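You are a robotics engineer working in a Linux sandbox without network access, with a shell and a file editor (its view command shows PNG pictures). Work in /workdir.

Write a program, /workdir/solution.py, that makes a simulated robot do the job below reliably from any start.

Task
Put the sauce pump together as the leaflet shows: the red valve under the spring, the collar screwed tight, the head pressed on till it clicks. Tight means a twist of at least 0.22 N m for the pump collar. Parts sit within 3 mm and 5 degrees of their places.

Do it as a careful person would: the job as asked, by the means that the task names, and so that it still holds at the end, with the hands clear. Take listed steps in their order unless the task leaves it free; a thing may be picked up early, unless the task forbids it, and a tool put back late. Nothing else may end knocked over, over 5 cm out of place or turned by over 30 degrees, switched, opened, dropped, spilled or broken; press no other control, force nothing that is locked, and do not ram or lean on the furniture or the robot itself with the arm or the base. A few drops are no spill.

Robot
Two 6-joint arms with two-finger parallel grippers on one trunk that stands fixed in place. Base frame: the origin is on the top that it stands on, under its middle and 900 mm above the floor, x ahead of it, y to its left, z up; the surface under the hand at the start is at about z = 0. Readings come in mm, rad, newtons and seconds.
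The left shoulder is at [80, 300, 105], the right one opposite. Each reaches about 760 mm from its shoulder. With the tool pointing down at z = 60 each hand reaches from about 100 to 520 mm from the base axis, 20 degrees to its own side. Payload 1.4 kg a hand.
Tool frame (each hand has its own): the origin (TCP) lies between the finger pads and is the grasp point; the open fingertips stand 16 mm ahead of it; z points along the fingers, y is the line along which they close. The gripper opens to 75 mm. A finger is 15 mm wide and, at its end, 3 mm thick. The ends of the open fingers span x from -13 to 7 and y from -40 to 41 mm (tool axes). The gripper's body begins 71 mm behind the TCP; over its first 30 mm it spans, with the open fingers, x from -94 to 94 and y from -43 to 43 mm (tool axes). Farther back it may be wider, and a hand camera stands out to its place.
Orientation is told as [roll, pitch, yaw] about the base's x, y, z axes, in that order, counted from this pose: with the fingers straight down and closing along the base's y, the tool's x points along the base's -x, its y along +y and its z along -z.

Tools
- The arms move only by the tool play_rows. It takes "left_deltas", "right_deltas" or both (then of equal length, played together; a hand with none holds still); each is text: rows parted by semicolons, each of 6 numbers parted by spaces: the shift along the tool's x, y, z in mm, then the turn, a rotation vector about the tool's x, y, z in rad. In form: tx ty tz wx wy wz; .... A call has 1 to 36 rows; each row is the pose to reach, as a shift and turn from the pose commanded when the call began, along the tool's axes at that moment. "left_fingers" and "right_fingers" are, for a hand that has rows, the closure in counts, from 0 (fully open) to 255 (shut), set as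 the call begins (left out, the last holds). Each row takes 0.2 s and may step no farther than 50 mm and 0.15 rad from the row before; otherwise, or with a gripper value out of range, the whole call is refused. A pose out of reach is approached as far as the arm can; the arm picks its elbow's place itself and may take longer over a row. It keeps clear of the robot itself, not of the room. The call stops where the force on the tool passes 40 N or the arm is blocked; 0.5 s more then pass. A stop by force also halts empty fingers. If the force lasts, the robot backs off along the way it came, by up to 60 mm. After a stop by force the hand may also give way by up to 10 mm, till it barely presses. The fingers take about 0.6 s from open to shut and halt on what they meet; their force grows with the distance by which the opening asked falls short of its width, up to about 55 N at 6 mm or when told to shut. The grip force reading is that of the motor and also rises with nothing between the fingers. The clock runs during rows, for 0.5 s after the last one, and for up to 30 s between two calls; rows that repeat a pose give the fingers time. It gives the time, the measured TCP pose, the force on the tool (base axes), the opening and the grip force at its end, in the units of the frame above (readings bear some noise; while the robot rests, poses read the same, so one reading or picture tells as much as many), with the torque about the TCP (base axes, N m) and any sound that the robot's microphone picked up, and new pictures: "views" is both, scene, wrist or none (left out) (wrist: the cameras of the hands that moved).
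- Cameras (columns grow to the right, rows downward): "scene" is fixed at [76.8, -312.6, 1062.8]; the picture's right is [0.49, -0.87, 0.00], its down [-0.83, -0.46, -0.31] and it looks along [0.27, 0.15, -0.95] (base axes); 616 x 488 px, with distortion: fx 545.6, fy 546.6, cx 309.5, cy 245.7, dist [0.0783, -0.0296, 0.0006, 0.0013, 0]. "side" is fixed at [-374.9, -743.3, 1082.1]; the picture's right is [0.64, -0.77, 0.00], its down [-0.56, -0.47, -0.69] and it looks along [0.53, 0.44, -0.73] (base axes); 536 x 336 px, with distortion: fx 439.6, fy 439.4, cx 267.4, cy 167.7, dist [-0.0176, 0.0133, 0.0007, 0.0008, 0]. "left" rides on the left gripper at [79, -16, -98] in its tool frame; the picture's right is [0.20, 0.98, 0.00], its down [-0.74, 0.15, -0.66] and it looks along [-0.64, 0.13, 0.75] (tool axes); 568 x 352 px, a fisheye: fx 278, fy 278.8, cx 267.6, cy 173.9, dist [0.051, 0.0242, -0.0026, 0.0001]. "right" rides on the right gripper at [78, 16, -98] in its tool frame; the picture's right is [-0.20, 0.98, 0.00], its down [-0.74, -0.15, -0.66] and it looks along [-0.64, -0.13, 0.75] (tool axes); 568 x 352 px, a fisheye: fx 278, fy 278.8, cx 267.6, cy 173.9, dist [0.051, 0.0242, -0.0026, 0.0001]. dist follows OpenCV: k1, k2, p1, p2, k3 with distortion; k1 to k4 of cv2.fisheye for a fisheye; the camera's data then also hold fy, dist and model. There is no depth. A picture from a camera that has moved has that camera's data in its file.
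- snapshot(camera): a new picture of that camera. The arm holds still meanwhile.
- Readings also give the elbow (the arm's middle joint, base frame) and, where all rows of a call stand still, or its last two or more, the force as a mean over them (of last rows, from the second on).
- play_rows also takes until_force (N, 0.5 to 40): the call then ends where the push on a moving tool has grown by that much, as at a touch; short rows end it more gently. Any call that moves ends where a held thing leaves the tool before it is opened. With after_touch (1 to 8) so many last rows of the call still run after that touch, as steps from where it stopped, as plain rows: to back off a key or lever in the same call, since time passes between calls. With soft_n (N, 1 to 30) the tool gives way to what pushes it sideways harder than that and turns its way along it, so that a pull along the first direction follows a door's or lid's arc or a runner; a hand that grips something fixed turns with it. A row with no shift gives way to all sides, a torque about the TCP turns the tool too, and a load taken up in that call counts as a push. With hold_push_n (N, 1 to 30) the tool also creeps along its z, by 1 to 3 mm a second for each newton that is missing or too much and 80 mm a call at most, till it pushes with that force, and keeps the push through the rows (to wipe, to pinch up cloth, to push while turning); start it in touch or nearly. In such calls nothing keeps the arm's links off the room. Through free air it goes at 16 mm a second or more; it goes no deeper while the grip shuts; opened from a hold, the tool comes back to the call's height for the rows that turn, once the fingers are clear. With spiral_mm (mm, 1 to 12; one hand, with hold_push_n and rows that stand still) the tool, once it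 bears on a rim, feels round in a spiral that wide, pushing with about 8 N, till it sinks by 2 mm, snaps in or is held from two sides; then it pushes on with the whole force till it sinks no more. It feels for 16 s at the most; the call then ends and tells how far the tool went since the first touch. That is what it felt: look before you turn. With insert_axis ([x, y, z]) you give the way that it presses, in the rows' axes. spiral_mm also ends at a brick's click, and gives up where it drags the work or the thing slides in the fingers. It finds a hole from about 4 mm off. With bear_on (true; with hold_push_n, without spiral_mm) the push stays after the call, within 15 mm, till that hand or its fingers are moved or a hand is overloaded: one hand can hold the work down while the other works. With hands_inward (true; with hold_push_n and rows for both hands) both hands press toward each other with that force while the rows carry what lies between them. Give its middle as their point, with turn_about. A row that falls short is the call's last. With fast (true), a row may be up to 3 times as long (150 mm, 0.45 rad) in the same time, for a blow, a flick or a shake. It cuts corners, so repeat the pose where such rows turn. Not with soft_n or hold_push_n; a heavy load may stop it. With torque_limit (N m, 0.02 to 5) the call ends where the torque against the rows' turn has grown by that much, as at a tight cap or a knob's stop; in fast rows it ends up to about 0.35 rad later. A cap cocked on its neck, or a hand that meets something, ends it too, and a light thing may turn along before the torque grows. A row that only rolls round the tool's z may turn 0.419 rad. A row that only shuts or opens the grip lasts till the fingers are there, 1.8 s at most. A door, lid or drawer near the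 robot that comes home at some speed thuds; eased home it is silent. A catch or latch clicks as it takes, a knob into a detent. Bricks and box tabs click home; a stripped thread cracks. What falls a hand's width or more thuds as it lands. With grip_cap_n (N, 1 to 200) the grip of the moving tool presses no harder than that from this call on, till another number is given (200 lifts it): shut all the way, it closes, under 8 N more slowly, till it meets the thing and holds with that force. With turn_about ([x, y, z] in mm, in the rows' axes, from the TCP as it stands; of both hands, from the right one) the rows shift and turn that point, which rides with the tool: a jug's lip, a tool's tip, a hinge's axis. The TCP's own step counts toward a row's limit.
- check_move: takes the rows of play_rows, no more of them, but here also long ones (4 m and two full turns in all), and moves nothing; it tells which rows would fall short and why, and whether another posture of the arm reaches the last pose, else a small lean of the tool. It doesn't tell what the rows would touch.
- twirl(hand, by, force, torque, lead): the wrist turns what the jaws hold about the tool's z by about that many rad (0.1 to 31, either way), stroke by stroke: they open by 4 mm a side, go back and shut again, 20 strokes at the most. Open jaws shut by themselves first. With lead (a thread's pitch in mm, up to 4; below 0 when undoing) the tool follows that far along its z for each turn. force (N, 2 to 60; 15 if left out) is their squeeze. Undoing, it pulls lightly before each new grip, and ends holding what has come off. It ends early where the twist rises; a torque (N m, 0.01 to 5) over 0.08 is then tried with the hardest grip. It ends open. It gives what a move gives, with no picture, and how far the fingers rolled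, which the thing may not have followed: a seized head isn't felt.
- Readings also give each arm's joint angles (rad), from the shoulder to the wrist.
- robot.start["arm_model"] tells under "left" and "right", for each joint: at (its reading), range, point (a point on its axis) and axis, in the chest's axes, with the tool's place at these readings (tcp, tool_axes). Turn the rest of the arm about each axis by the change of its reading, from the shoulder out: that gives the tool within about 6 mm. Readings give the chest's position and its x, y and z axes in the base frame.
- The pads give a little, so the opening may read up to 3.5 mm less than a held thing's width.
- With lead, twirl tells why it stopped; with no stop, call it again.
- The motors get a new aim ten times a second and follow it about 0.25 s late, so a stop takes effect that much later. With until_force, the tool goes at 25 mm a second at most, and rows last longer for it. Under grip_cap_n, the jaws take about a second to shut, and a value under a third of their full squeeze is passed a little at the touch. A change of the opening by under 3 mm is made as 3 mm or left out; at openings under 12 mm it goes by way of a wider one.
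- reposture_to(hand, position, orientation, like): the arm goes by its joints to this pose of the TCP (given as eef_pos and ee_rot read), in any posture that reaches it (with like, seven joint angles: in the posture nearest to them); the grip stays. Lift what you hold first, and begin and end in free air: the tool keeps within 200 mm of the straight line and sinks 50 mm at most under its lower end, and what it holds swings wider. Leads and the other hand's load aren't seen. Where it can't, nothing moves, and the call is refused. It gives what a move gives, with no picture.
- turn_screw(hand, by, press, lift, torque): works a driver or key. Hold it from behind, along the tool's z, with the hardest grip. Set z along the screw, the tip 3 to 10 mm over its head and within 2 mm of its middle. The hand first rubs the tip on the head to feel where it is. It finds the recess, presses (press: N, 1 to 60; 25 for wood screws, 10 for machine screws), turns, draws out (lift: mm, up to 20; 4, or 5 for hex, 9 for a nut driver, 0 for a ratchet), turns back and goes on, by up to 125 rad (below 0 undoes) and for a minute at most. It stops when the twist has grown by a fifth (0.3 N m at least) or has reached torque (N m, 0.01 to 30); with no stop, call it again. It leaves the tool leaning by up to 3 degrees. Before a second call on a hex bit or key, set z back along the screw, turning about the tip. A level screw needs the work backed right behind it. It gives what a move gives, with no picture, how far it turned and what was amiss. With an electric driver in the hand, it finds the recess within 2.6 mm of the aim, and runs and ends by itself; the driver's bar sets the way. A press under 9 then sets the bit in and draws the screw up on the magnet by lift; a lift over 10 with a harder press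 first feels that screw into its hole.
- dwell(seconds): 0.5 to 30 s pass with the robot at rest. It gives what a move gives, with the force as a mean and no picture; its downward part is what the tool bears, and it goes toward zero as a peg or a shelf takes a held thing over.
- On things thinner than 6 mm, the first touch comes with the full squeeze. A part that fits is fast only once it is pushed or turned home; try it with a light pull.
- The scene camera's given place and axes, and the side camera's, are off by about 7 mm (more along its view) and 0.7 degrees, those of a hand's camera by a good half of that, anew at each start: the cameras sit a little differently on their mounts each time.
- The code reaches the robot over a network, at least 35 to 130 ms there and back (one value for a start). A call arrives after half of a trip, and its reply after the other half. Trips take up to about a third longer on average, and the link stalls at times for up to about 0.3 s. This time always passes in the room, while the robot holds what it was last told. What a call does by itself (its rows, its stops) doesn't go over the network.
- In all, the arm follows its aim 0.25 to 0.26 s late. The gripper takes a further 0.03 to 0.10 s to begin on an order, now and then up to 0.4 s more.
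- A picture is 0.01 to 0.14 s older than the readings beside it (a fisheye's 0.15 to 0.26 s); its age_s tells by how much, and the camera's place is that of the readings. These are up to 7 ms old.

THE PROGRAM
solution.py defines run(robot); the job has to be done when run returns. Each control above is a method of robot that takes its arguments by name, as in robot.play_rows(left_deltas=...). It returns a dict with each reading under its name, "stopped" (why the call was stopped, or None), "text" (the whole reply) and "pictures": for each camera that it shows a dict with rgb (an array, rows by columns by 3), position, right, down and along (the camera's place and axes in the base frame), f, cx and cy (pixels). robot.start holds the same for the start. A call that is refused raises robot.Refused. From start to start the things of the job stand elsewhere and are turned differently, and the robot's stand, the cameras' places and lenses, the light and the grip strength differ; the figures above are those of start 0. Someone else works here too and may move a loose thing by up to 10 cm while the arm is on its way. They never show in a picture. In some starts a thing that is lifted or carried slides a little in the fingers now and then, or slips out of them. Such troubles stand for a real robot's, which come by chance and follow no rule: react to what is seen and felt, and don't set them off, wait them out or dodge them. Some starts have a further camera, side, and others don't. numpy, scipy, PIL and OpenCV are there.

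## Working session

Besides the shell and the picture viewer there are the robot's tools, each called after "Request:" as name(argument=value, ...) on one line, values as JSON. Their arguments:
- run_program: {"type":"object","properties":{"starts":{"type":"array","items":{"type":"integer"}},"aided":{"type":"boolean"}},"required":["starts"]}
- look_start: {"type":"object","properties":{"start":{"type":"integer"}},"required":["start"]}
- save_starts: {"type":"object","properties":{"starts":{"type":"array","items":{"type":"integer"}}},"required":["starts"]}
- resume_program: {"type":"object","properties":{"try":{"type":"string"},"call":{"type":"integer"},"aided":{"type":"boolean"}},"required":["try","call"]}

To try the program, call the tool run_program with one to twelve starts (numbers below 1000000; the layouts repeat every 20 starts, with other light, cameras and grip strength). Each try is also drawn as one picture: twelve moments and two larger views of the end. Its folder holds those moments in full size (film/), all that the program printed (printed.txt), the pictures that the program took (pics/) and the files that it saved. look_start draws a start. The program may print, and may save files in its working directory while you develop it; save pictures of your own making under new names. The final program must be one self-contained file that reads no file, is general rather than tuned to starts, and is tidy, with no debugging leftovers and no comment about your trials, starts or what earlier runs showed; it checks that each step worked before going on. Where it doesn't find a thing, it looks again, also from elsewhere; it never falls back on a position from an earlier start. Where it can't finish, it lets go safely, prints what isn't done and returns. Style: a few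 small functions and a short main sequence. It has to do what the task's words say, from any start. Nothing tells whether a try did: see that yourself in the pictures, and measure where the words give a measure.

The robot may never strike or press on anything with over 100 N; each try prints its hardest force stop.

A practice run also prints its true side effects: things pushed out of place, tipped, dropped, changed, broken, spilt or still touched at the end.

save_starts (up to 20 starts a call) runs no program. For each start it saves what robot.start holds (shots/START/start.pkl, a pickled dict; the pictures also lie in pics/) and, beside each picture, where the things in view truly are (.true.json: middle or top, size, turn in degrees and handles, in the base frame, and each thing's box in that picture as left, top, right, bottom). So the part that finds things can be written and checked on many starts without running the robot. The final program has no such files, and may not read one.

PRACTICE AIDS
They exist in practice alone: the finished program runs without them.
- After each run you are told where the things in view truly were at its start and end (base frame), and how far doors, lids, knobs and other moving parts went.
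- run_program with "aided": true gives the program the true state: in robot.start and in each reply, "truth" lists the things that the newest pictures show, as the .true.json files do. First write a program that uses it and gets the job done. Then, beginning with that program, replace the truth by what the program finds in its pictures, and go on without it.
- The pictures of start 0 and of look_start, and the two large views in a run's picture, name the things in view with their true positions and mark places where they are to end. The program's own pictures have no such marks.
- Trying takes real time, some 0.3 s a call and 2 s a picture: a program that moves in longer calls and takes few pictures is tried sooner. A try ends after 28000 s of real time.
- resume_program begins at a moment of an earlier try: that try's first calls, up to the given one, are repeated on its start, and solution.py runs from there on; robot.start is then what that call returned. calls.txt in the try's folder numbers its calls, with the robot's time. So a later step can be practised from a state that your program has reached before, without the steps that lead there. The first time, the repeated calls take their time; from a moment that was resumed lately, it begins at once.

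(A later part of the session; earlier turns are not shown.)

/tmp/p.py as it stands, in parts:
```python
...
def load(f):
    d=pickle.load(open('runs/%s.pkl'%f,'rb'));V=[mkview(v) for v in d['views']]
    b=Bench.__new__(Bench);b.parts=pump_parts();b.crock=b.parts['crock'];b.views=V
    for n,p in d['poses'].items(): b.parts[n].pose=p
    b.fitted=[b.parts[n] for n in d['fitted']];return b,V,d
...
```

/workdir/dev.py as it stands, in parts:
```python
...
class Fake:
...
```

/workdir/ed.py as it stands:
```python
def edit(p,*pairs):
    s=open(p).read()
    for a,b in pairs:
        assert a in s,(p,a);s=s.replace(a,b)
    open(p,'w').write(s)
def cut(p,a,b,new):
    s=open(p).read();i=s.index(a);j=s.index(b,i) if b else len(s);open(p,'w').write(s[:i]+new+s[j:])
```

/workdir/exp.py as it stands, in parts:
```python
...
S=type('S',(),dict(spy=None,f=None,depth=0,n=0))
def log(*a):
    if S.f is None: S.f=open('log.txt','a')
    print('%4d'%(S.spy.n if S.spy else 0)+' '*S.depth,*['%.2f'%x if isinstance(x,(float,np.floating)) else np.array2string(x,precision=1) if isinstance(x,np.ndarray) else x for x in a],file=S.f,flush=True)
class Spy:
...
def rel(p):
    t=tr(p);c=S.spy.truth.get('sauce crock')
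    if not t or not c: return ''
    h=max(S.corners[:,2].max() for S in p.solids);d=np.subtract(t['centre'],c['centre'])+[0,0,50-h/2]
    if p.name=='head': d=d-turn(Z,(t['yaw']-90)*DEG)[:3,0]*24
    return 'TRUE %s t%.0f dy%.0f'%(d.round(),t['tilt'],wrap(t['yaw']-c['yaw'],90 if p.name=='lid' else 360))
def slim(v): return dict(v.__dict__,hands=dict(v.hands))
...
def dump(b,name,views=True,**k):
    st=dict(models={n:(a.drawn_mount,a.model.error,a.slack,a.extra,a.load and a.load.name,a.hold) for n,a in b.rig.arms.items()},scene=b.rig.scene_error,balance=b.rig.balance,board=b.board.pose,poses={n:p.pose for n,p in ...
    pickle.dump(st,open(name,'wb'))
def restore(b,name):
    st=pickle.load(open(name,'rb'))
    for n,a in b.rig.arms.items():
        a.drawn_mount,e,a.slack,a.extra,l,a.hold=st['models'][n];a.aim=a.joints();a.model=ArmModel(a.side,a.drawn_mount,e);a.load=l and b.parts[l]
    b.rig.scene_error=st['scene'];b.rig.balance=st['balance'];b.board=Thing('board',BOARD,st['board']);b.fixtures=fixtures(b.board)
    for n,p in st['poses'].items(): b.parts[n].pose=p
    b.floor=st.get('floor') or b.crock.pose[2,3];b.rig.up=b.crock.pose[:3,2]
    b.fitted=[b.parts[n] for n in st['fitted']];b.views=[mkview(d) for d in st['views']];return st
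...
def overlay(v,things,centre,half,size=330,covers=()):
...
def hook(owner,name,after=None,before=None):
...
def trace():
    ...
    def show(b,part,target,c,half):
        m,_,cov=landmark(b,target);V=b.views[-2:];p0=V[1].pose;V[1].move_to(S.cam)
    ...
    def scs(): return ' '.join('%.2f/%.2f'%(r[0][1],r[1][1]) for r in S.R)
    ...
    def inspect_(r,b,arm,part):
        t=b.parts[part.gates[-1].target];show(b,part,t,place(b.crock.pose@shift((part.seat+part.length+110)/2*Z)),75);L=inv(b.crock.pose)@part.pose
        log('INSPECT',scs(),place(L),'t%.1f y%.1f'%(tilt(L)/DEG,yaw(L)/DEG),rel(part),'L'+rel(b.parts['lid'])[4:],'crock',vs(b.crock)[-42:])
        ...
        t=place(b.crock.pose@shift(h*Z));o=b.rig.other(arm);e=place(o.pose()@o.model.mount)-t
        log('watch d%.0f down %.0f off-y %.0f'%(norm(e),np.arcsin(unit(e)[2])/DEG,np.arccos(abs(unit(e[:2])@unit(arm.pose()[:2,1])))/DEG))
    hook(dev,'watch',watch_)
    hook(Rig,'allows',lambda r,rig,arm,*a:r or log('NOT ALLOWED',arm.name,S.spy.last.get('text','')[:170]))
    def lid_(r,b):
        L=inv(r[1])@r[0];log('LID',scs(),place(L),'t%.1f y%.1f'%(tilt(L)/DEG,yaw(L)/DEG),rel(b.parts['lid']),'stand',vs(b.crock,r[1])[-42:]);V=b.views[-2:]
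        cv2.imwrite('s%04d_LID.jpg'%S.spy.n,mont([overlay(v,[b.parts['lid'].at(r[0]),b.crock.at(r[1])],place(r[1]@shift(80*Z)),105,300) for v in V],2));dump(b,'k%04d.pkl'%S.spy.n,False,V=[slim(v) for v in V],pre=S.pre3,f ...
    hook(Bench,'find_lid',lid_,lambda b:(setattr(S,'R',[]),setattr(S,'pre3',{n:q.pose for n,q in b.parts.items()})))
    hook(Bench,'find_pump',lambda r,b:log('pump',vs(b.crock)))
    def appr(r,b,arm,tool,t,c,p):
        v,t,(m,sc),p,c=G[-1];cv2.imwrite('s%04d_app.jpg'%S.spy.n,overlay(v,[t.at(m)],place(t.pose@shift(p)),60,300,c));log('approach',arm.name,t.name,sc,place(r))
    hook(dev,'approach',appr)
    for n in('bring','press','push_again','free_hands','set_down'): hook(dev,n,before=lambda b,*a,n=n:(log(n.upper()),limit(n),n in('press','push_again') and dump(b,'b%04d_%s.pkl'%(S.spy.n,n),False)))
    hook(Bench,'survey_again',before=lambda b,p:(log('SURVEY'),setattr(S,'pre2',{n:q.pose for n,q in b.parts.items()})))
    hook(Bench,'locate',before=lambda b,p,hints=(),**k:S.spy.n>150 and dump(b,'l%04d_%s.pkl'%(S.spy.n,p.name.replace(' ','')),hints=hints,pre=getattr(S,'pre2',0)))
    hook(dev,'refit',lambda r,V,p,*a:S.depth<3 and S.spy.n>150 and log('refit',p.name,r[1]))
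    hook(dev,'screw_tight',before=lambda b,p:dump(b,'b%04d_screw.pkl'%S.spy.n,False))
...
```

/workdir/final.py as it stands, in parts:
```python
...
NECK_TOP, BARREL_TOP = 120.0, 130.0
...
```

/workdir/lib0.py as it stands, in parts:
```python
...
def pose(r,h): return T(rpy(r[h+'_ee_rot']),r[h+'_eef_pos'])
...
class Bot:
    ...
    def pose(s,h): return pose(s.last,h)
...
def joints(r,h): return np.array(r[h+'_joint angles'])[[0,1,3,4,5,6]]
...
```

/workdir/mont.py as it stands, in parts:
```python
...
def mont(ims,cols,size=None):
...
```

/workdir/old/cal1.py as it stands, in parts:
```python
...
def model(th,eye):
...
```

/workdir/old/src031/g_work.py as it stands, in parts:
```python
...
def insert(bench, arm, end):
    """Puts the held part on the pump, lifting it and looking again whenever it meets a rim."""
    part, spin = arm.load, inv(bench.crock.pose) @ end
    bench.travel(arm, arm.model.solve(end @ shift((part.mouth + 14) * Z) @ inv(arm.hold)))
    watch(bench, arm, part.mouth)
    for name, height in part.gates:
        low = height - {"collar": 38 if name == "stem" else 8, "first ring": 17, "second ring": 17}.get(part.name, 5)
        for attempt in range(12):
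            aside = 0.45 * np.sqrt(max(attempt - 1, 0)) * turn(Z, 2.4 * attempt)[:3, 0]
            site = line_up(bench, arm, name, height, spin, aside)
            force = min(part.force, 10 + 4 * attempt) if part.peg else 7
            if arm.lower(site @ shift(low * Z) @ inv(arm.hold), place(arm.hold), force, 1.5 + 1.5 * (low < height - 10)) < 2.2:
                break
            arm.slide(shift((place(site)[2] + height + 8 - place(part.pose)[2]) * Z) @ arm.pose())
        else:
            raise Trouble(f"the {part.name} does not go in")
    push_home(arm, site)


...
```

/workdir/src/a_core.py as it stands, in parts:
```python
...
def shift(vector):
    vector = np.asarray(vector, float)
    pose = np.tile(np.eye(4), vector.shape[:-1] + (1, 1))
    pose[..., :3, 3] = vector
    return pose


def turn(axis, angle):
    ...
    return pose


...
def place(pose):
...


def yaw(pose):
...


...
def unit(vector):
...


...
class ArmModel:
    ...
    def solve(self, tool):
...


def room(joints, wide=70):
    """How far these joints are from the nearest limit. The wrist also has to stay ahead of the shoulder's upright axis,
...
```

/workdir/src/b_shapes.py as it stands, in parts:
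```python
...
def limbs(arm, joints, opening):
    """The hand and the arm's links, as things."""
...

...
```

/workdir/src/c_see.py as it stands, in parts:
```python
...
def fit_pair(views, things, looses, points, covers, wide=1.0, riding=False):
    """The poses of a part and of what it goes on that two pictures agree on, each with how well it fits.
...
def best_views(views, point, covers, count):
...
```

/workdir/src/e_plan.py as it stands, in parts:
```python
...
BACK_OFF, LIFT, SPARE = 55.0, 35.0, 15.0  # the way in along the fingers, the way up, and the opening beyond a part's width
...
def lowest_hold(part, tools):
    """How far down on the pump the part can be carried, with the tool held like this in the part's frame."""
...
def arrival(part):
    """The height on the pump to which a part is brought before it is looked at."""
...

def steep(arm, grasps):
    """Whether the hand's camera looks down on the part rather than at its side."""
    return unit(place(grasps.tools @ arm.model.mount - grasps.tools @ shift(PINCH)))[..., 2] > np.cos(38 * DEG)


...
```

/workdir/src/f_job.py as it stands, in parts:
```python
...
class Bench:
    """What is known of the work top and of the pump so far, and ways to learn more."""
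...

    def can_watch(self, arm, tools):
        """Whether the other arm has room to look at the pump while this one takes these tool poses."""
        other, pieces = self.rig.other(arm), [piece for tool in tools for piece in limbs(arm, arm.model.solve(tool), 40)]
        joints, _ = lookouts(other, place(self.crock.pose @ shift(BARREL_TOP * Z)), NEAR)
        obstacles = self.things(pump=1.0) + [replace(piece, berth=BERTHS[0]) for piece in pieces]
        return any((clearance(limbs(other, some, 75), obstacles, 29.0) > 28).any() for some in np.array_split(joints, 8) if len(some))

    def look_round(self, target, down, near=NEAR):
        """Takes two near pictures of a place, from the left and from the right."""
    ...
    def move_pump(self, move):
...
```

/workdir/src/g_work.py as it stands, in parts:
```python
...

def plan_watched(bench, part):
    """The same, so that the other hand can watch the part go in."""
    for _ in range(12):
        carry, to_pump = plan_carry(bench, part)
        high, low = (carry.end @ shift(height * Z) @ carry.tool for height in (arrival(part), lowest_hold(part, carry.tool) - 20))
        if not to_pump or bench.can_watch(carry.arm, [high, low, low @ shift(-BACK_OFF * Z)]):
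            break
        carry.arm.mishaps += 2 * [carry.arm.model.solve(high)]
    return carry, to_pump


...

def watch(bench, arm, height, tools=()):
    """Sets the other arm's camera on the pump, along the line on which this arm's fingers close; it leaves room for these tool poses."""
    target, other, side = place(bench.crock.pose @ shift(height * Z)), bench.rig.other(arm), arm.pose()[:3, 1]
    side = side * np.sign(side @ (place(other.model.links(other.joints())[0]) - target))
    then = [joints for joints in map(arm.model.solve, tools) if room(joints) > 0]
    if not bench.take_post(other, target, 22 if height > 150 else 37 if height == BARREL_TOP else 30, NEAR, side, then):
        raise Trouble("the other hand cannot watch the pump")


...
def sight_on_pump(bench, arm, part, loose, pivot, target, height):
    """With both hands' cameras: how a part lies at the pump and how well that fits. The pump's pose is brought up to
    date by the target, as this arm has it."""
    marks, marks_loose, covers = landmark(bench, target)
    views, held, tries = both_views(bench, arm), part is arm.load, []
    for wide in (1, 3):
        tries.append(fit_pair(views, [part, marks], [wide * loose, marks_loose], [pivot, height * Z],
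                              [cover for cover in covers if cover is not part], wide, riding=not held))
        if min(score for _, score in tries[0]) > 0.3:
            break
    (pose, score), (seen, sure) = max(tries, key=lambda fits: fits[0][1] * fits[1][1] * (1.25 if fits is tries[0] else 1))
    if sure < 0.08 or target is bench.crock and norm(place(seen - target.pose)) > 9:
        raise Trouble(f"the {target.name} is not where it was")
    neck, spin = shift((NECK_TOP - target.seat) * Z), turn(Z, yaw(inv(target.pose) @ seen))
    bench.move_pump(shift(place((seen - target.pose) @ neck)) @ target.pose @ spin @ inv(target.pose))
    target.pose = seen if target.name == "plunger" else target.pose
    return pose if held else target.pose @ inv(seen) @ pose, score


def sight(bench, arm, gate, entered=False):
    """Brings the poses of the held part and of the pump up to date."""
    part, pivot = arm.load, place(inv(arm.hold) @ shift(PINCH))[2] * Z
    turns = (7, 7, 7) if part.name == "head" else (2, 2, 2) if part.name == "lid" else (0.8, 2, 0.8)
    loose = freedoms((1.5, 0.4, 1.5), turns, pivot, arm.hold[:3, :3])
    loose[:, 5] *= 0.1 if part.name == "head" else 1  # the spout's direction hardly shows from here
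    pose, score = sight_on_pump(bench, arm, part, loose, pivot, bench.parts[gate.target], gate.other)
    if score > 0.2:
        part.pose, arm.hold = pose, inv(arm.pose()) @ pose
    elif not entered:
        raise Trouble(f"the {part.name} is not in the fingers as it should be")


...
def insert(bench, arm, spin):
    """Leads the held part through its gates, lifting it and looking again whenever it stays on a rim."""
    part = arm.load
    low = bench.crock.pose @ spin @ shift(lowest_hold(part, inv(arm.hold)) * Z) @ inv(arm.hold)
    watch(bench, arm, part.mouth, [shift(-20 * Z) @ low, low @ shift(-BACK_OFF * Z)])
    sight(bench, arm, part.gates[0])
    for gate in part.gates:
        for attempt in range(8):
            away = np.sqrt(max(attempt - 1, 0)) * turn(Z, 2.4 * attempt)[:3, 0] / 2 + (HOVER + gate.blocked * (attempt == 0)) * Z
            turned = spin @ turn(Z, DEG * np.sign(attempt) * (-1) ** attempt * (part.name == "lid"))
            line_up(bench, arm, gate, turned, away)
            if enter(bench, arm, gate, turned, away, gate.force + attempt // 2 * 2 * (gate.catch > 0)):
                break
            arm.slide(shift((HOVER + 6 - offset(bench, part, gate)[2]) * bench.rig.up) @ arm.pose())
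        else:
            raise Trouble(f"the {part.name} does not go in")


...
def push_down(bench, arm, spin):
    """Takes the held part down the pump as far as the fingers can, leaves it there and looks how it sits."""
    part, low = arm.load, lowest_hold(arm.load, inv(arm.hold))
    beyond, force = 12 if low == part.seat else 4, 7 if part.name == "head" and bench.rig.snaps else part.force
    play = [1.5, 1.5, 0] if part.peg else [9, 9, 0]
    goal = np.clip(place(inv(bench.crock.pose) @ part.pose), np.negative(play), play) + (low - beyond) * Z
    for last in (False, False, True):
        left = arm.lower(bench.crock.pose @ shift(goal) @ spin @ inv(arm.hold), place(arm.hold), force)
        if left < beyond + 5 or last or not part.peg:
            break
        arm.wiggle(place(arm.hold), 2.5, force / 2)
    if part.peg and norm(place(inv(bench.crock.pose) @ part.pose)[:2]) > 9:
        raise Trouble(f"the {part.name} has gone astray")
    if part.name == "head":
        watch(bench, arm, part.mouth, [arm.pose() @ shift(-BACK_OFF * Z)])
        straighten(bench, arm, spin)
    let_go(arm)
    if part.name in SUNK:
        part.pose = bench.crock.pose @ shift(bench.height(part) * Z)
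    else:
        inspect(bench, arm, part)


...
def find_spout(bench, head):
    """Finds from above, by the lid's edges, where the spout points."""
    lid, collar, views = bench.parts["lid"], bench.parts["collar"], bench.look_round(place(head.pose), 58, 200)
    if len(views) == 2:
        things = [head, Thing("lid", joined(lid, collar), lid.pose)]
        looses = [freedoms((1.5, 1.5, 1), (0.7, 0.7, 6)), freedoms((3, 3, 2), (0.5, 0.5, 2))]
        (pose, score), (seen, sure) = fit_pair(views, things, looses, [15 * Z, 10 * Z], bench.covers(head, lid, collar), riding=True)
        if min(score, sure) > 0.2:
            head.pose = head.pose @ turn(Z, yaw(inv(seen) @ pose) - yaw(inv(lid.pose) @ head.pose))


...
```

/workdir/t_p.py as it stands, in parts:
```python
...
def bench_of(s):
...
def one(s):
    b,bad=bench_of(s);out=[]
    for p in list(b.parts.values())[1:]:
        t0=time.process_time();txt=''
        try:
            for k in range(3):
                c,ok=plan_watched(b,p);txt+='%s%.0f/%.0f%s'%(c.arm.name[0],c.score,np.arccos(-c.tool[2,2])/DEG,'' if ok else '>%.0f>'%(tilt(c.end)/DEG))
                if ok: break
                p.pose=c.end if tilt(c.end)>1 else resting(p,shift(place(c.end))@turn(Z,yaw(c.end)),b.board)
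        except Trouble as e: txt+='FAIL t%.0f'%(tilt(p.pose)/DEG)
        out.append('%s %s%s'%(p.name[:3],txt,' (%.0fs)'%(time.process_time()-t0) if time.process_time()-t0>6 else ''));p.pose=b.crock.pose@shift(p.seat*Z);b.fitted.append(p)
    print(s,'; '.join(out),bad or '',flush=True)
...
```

```bash
cd /workdir; cat > p1.py <<'E'
from ed import *
edit('src/g_work.py',
('''def plan_watched(bench, part):
    """The same, so that the other hand can watch the part go in."""
''','''def plan_watched(bench, part):
    """The same, such that the other hand can watch the part go in."""
'''),
('''        high, low = (carry.end @ shift(height * Z) @ carry.tool for height in (arrival(part), lowest_hold(part, carry.tool) - 20))
        if not to_pump or bench.can_watch(carry.arm, [high, low, low @ shift(-BACK_OFF * Z)]):
            break
        carry.arm.mishaps += 2 * [carry.arm.model.solve(high)]
''','''        way = way_in(carry.arm, part, carry.end, carry.tool)
        if not to_pump or bench.can_watch(carry.arm, way):
            break
        carry.arm.mishaps += 2 * way[:1]
'''),
('''def watch(bench, arm, height, tools=()):
    """Sets the other arm's camera on the pump, along the line on which this arm's fingers close; it leaves room for these tool poses."""''',
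'''def watch(bench, arm, height, then=()):
    """Sets the other arm's camera on the pump, along the line on which this arm's fingers close; it leaves room for these joints."""'''),
('''    then = [joints for joints in map(arm.model.solve, tools) if room(joints) > 0]
''',''),
('''    low = bench.crock.pose @ spin @ shift(lowest_hold(part, inv(arm.hold)) * Z) @ inv(arm.hold)
    watch(bench, arm, part.mouth, [shift(-20 * Z) @ low, low @ shift(-BACK_OFF * Z)])
''','''    watch(bench, arm, part.mouth, way_in(arm, part, bench.crock.pose @ spin, inv(arm.hold))[1:])
'''),
('''watch(bench, arm, part.mouth, [arm.pose() @ shift(-BACK_OFF * Z)])''','''watch(bench, arm, part.mouth, in_reach(arm, arm.pose() @ shift(-BACK_OFF * Z)))'''))
edit('src/e_plan.py',
('''def steep(arm''','''def in_reach(arm, *tools):
    return [joints for joints in map(arm.model.solve, tools) if room(joints, 36) > 0]


def way_in(arm, part, pump, tool):
    """Joints that the arm may take as it puts a part on the pump: on arrival, when pushing, and when backed off."""
    high, low = (pump @ shift(height * Z) @ tool for height in (arrival(part), lowest_hold(part, tool)))
    return in_reach(arm, high, shift(-20 * Z) @ low, low @ shift(-BACK_OFF * Z))


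def steep(arm'''))
edit('src/f_job.py',
('''    def can_watch(self, arm, tools):
        """Whether the other arm has room to look at the pump while this one takes these tool poses."""
        other, pieces = self.rig.other(arm), [piece for tool in tools for piece in limbs(arm, arm.model.solve(tool), 40)]
''','''    def can_watch(self, arm, way):
        """Whether the other arm has room to look at the pump while this one goes through these joints."""
        other, pieces = self.rig.other(arm), [piece for joints in way for piece in limbs(arm, joints, 40)]
'''))
edit('t_p.py',("t0=time.process_time();txt=''","t0=time.process_time();txt='';[a.mishaps.clear() for a in b.arms]"))
E
python p1.py; timeout 550 python t_p.py "[32,21]" | cut -c1-300
```

```text
21 lid r18/25; bar l13/45; val l14/35; spr l11/55; plu r18/25; col r17/45; fir r14/45; sec r15/55; hea r17/35 
32 lid l14/55; bar l12/45; val l25/25>0>l4/45 (36s); spr l20/65>90>l12/55 (8s); plu l12/55; col l16/45; fir l13/45; sec r37/15>0>l12/45 (41s); hea r35/45>0>l-5/45 (38s) 
```

```bash
cd /workdir; cat > p1.py <<'E'
from ed import *
edit('src/e_plan.py',('if room(joints, 36) > 0]','if room(joints) > 0]'))
edit('src/g_work.py',('inv(arm.hold))[1:])','inv(arm.hold)))'))
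edit('exp.py',("    hook(Bench,'find_pump'","""    def spout_(r,b,h):
        L=inv(b.parts['lid'].pose)@h.pose;V=b.views[-2:];log('SPOUT',scs(),'y%.1f'%(yaw(L)/DEG),rel(h),'L'+rel(b.parts['lid'])[4:],'down',[int(np.arcsin(unit(place(v.pose-h.pose))[2])/DEG) for v in V])
        dump(b,'p%04d.pkl'%S.spy.n,False,V=[slim(v) for v in V],pre=S.pre4)
    hook(dev,'find_spout',spout_,lambda b,h:(setattr(S,'R0',S.R),setattr(S,'R',[]),setattr(S,'pre4',h.pose),log('side y%.1f'%(yaw(inv(b.crock.pose)@h.pose)/DEG))))
    hook(Bench,'can_watch',lambda r,*a:r or log('cannot watch'))
    hook(Bench,'find_pump'"""),
("        t=b.parts[part.gates[-1].target];show(b,part,t,","        t=b.parts[part.gates[-1].target];part.name=='head' or show(b,part,t,"))
E
python p1.py; cat t_s.py | cut -c1-250; ls runs/048_start200/[lk]*.pkl
```

```text
# replay saved sights: python t_s.py eval [filter] | python t_s.py run n n ...
from exp import *
from t_corp import corpus
def load(f):
    d=pickle.load(open('/workdir/runs/%s.pkl'%f,'rb'));V=[mkview(v) for v in d['views']]
    b=Bench.__new__(Bench);b.parts=pump_parts();b.crock=b.parts['crock'];b.views=V
    for n,p in d['poses'].items(): b.parts[n].pose=p
    b.fitted=[b.parts[n] for n in d['fitted']];return b,V,d
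hook(dev,'fit_pair',lambda r,V,*a,**k:S.R.append(r))
def redo(f,pic=False):
    b,V,d=load(f);part=b.parts[d['part']];tool=V[0].hands[V[0].camera][0];held=d['gate'] is not None;S.R=[]
    arm=type('A',(),dict(name=0,hold=d['hold'],load=part if held else None,pose=lambda s:tool))()
    dev.both_views=lambda *a:list(V);dev.watch=lambda *a:0;ok=''
    try: dev.sight(b,arm,part.gates[d['gate']],**d['k']) if held else dev.inspect(b,arm,part)
    except Trouble as e: ok=str(e)
    im=None
    if pic:
        t=b.parts[part.gates[d['gate']].target] if held else b.parts[part.gates[-1].target];m,_,cov=landmark(b,t);cov=[c for c in cov if c is not part]
        c=place(t.pose@shift(part.gates[d['gate']].other*Z))+5*Z if held else place(part.pose@shift(part.length*Z/2))
        V[1].move_to(S.cam)
        im=mont([overlay(v,[part,m],c,80 if part.name=='lid' else 46 if held else 70,300,cov) for v in V],2)
    return b,part,d,ok,im
_mv=View.move_to
def mv(v,p): S.cam=v.pose;_mv(v,p)
View.move_to=mv
def one(c):
    t0=time.process_time()
    try: b,p,d,ok,_=redo(c['f'])
    except IndexError: return None
    L=inv(b.crock.pose)@p.pose;e=centre(p)-place(b.crock.pose)-[0,0,p.length/2]-c['T']
    if p.name=='head': e-=24*p.pose[:3,0]
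    m=re.search(r'at \[(.*?)\] t([\d.]+)',c['line'])
    return dict(c,part=p.name,gate=d['gate'],ent=bool(d['k']),e=e,tilt=tilt(p.pose)/DEG,ok=ok,sc=[[round(float(s),2) for _,s in r] for r in S.R],cpu=time.process_time()-t0,old=m and float(m[2]))
import re
if __name__=='__main__':
    if sys.argv[1]=='eval':
        from multiprocessing import Pool
        C=[c for c in corpus() if re.search(sys.argv[2],c['f'])];N=sys.argv[3].split(',') if len(sys.argv)>3 else None
        def keep(c):
            d=pickle.load(open('runs/'+c['f']+'.pkl','rb'));return (N is None or d['part'].split()[-1] in N) and (d['gate'] is None)==('INSP' in os.environ)
        R=[r for r in Pool(2).map(one,[c for c in C if keep(c)],4) if r];pickle.dump(R,open('v/eval.pkl','wb'))
        for k in sorted({(r['part'],r['gate'],r['ent']) for r in R},key=str):
            Q=[r for r in R if (r['part'],r['gate'],r['ent'])==k];E=np.array([r['e'] for r in Q]);xy=norm(E[:,:2],axis=1);dt=np.array([r['tilt']-r['t'] for r in Q])
            print(k,len(Q),'xy med %.1f p90 %.1f max %.1f | z mean %.1f sd %.1f | tilt med %.1f max %.1f | trouble %d wide %d cpu %.1f'%(np.median(xy),np.quantile(xy,.9),xy.max(),E[:,2].mean(),E[:,2].std(),np.median(abs(dt)),abs(dt).max(),sum(bool(r[
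    else:
        I=[]
        for n in sys.argv[2:]:
            f=n if '/' in n else sys.argv[1]+'/s%04d'%int(n);b,p,d,ok,im=redo(f,True);I.append(im);print(f,p.name,[[round(float(s),2) for _,s in r] for r in S.R],ok)
        cv2.imwrite('v/a.jpg',mont(I,2))
runs/048_start200/k0526.pkl
runs/048_start200/k1053.pkl
runs/048_start200/k1318.pkl
runs/048_start200/l0899_head.pkl
runs/048_start200/l1053_head.pkl
runs/048_start200/l1318_head.pkl
```

```bash
cd /workdir; timeout 500 python t_s.py eval '^04[78]' head | cut -c1-200; sed -i 's/loose\[:, 5\] \*= 0.1 if/loose[:, 5] *= 1.0 if/' src/g_work.py; timeout 500 python t_s.py eval '^04[78]' head | cut -c1-200; sed -i 's/loose\[:, 5\] \*= 1.0 if/loose[:, 5] *= 0.1 if/' src/g_work.py; grep -n "loose\[:, 5\]" src/g_work.py
```

```text
('head', 0, False) 53 xy med 1.9 p90 3.1 max 6.4 | z mean 0.2 sd 0.8 | tilt med 1.0 max 9.4 | trouble 1 wide 2 cpu 0.8
('head', 0, True) 84 xy med 1.3 p90 2.5 max 4.4 | z mean -0.0 sd 0.9 | tilt med 0.8 max 10.4 | trouble 0 wide 4 cpu 0.8
('head', 0, False) 53 xy med 1.9 p90 3.0 max 3.6 | z mean 0.2 sd 1.0 | tilt med 1.0 max 3.4 | trouble 0 wide 2 cpu 0.8
('head', 0, True) 84 xy med 1.2 p90 2.4 max 5.7 | z mean 0.0 sd 0.9 | tilt med 0.8 max 9.1 | trouble 0 wide 4 cpu 0.8
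136:    loose[:, 5] *= 0.1 if part.name == "head" else 1  # the spout's direction hardly shows from here
```

```bash
cd /workdir; cat > v.py <<'E'
from exp import *
from t_col import Fake
hook(dev,'fit_pair',lambda r,V,*a,**k:print([round(float(s),2) for _,s in r]))
I=[]
for y0 in (-63,-57,-51):
    b=Bench(Fake(pickle.load(open('shots/0/start.pkl','rb'))));st=restore(b,'runs/048_start200/l1053_head.pkl')
    h=b.parts['head'];h.pose=b.crock.pose@turn(Z,y0*DEG)@shift(188*Z);T=st['truth']
    V=[v for v in best_views(b.views,place(h.pose),[],9) if v.camera!='scene']
    for pair in ((0,1),(2,3)):
        h.pose=b.crock.pose@turn(Z,y0*DEG)@shift(188*Z)
        W=[V[k] for k in pair];b.look_round=lambda *a:W
        find_spout(b,h);print(y0,pair,[(int(norm(place(v.pose-h.pose))),int(np.arcsin(unit(place(v.pose-h.pose))[2])/DEG)) for v in W],'%.1f'%(yaw(inv(b.crock.pose)@h.pose)/DEG),T['pump head']['yaw']-T['crock lid']['yaw'])
        if y0==-57: I+=[overlay(v,[h,b.parts['lid']],place(h.pose),110,400) for v in W]
cv2.imwrite('/tmp/a.png',mont(I,4))
E
python v.py
```

```text
[0.43, 0.5]
-63 (0, 1) [(213, 3), (247, 5)] -63.1 213.0Traceback (most recent call last):
  File "/workdir/v.py", line 11, in <module>
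    W=[V[k] for k in pair];b.look_round=lambda *a:W
       ~^^^
IndexError: list index out of range
```

```bash
cd /workdir; cat > v.py <<'E'
from t_p import *
for s in (20,21,26,32,37,39):
    b,_=bench_of(s)
    for p in list(b.parts.values())[1:]: p.pose=b.crock.pose@shift(p.seat*Z);b.fitted.append(p)
    h=b.parts['head'];out=[]
    b.rig.allows=lambda *a:True
    def swing(a,*way,**k): a.read_joints=way[-1];a.aim=way[-1]
    Arm.swing=swing
    def look(name):
        a=b.rig.arms[name];e=place(a.pose()@a.model.mount-h.pose);out.append((name[0],int(norm(e)),int(np.arcsin(unit(e)[2])/DEG),int(np.arctan2(e[1],e[0])/DEG)))
    b.look=look
    for d in (58,75): b.look_round(place(h.pose),d,170 if d>60 else 200)
    print(s,place(b.crock.pose).round(),out,flush=True)
E
python v.py; python - <<'E'
import pickle,numpy as np
R=pickle.load(open('/workdir/v/eval.pkl','rb'))
print([(r['f'],round(r['tilt']-r['t'],1)) for r in R if abs(r['tilt']-r['t'])>3.3])
E
```

```text
20 [ 233. -177.   15.] [('r', 199, 51, 129), ('r', 199, 55, -123), ('r', 169, 78, 122), ('r', 169, 65, -129)]
21 [312. -68.  13.] [('l', 199, 48, 124), ('r', 199, 45, -126), ('l', 170, 76, 130), ('r', 169, 74, -129)]
26 [ 397. -166.   12.] [('l', 200, 40, 130), ('r', 199, 52, -129), ('l', 170, 67, 127), ('r', 169, 66, -128)]
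32 [ 197. -204.   16.] [('r', 199, 47, 140), ('r', 199, 62, -85), ('r', 169, 80, 132), ('r', 169, 62, -97)]
37 [242.  35.  14.] [('l', 199, 48, 135), ('r', 199, 55, -133), ('l', 169, 76, 128), ('r', 199, 74, -130)]
39 [262.  34.  14.] [('l', 199, 48, 136), ('r', 199, 54, -133), ('l', 169, 76, 129), ('r', 169, 74, -130)]
[('047_start186/s0781', np.float64(3.4)), ('048_start200/s1079', np.float64(-9.1)), ('048_start200/s1084', np.float64(-3.6))]
```

```bash
cd /workdir; sed -i 's/bench.look_round(place(head.pose), 58, 200)/bench.look_round(place(head.pose), 70)/' src/g_work.py; timeout 500 python t_s.py eval '^04[78]' head >/dev/null; python - <<'E'
import pickle,numpy as np
R=pickle.load(open('/workdir/v/eval.pkl','rb'))
for r in R:
    if abs(r['tilt']-r['t'])>3.3 or r['ok']: print(r['f'],round(r['tilt']-r['t'],1),r['sc'],r['ok'],r['line'][:170].replace('  ',' '))
E
```

```text
047_start186/s0781 -9.4 [[0.08, 0.46], [0.16, 0.45]] the head is not in the fingers as it should be  781  sight plunger 0.09/0.45 0.33/0.44 at [-3.6 3.5 22.9] t13.4 y31.1 dp [5.4 4.6 2.6] dt [-1.3 1.2 -0.1] TRUE [ 1.  3. 216.] t10 dy17 tt0.4 [ -2.  0. 102.] t2 dy
048_start200/s1074 7.1 [[0.23, 0.2], [0.28, 0.27]]  1074  sight plunger 0.22/0.20 0.33/0.26 at [-9.3 -0.8 -8.9] t12.1 y-64.9 dp [-1.4 -1.9 -0.3] dt [-9.2 -5.4 6.5] TRUE [ -2. -16. 192.] t9 dy-91 tt3.1 [ -1. -8. 108.] t9
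048_start200/s1079 -10.4 [[0.19, 0.39], [0.25, 0.37]]  1079  sight plunger 0.23/0.37 0.25/0.38 at [-1. -0.9 -4.5] t1.9 y-5.8 dp [ 0.9 -0. -0.1] dt [-0.4 1.6 -4.4] TRUE [ 2. -8. 196.] t11 dy-25 tt3.4 [ 1. -3. 106.] t3 
048_start200/s1084 -8.0 [[0.23, 0.38], [0.27, 0.37]]  1084  sight plunger 0.22/0.38 0.31/0.37 at [-0.2 -2.3 -0.4] t5.4 y-17.7 dp [ 2.1 -1.1 1. ] dt [ 0.7 0.1 -1.6] TRUE [ 2. -6. 198.] t9 dy-19 tt3.5 [ 1. -2. 110.] t2 
```

```bash
cd /workdir; cat > p1.py <<'E'
from ed import *
edit('src/g_work.py',
('''    loose[:, 5] *= 0.1 if part.name == "head" else 1  # the spout's direction hardly shows from here
''',''),
('''        tries.append(fit_pair(views, [part, marks], [wide * loose, marks_loose], [pivot, height * Z],
''','''        spin = 0.1 if held and part.name == "head" and wide == 1 else 1  # the spout's direction hardly shows from here
        tries.append(fit_pair(views, [part, marks], [wide * loose * [1, 1, 1, 1, 1, spin], marks_loose], [pivot, height * Z],
'''),
('''    neck, spin = shift((NECK_TOP - target.seat) * Z), turn(Z, yaw(inv(target.pose) @ seen))
    bench.move_pump(shift(place((seen - target.pose) @ neck)) @ target.pose @ spin @ inv(target.pose))
''','''    neck, turned = shift((NECK_TOP - target.seat) * Z), turn(Z, yaw(inv(target.pose) @ seen))
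    bench.move_pump(shift(place((seen - target.pose) @ neck)) @ target.pose @ turned @ inv(target.pose))
'''))
E
python p1.py; python t_s.py 047_start186 781; python build.py; cat solution.py; df -h /workdir | tail -1; sed -n '/    def lower/,/    def ease_off/p' src/a_core.py
```

```text
047_start186/s0781 head [[0.08, 0.46], [0.33, 0.44]] 
unused ['_', '__init__', 'run']
undefined []
twice set()
2100 lines; longest 146 14
import sys;sys.path.insert(0,'/workdir')
from exp import *
def run(robot):
    spy=Spy(robot);trace();S.until=2700;S.most=6
    hook(Bench,'__init__',lambda r,b,*a:setattr(S,'bench',b))
    hook(dev,'stand_clear',before=lambda b:(log('DONE t %.0f'%S.spy.t),verdict(b)))
    def pr(*a):
        e=sys.exc_info()[1]
        if e is not None and not isinstance(e,Trouble): oops()
        print(*a)
    dev.print=pr
    try: dev.run(spy)
    except BaseException: oops()
    verdict(S.bench)
/dev/vda        252G   13G   69G  16% /
    def lower(self, goal, point, force, stray=np.inf):
        """Goes straight down to a tool pose or a snap, pushing with about that force at the most, and then eases off.

        The soft joints are wound up just as an upright force bends them, and the point is steered back if it drifts aside
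        all the same; it gives up where that is by more than stray. Returns how far it stays above its goal."""
        def height(joints=None):
            return (self.at(point, joints) - place(goal @ shift(point))) @ up

        def line(level):
            return self.model.solve(shift(level * up + steer + flex) @ goal)

        up, steer, flex, options = self.rig.up, 0 * Z, 0 * Z, {"soft_n": 30} if force <= 15 else {}
        inward = unit((place(self.model.links(self.aim)[0]) - place(goal)) * [1, 1, 0])
        top, now = height(self.aim), height()
        astray, lag, sliding, snaps = self.aim - line(top), now - top, False, self.rig.snaps
        for call in range(60):
            rises = self.slopes(point) @ up
            bend, give, spare = -COMPLIANCE * rises, COMPLIANCE @ rises ** 2, force - self.push()
            load = min(max(self.push() - 3, 0), max(lag - 1.5, 0) / give * 2)
            flex = (0.065 * load + 1.6 * ramp(load, 13, 22)) * inward  # the readings move this far as the links bend
            drift = self.at(point) - place(goal @ shift(point)) - now * up - flex
            stuck = lag > 2.5 and (spare < 0 or lag > 3 + 1.3 * force * give)
            if now + 0.3 * load < 0.5 or stuck or load > 4 and norm(drift) > stray or self.rig.snaps > snaps:
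                break
            steer = np.clip(0.85 * steer - 0.7 * max(norm(drift) - 2, 0) * unit(drift) * (lag > 2.5 and call > 0), -8, 8)
            if sliding or lag < 2.5:
                stride, wind = np.clip(min(now / 2 - 4, spare / 2.5 + 3), 2, 6), 0
            else:
                stride, wind = 0, np.clip(0.6 * give * (spare + 2), 1.5, 6)
            level, wound = now - np.clip(lag, 0, 2) - stride, max(lag - 2, 0) + wind
            aim = line(level) + astray * np.clip(1 - (top - level) / 15, 0, 1) + wound * bend / give
            self.play([aim] * 2, gain=0 if call else 6, trust=0, **options)
            sliding, now = now - height() > 0.65 * (stride + wind), height()
            lag = now - level + wound
        if lag > 2.5 or load > 4:
            self.ease_off()
        return height()

    def ease_off(self):
```

```bash
cd /workdir; sed -i 's/S.until=2700;S.most=6/S.until=3300;S.most=8/' solution.py; cp solution.py old/drive.py; cp -r src old/src049
```

```text
(no output)
```

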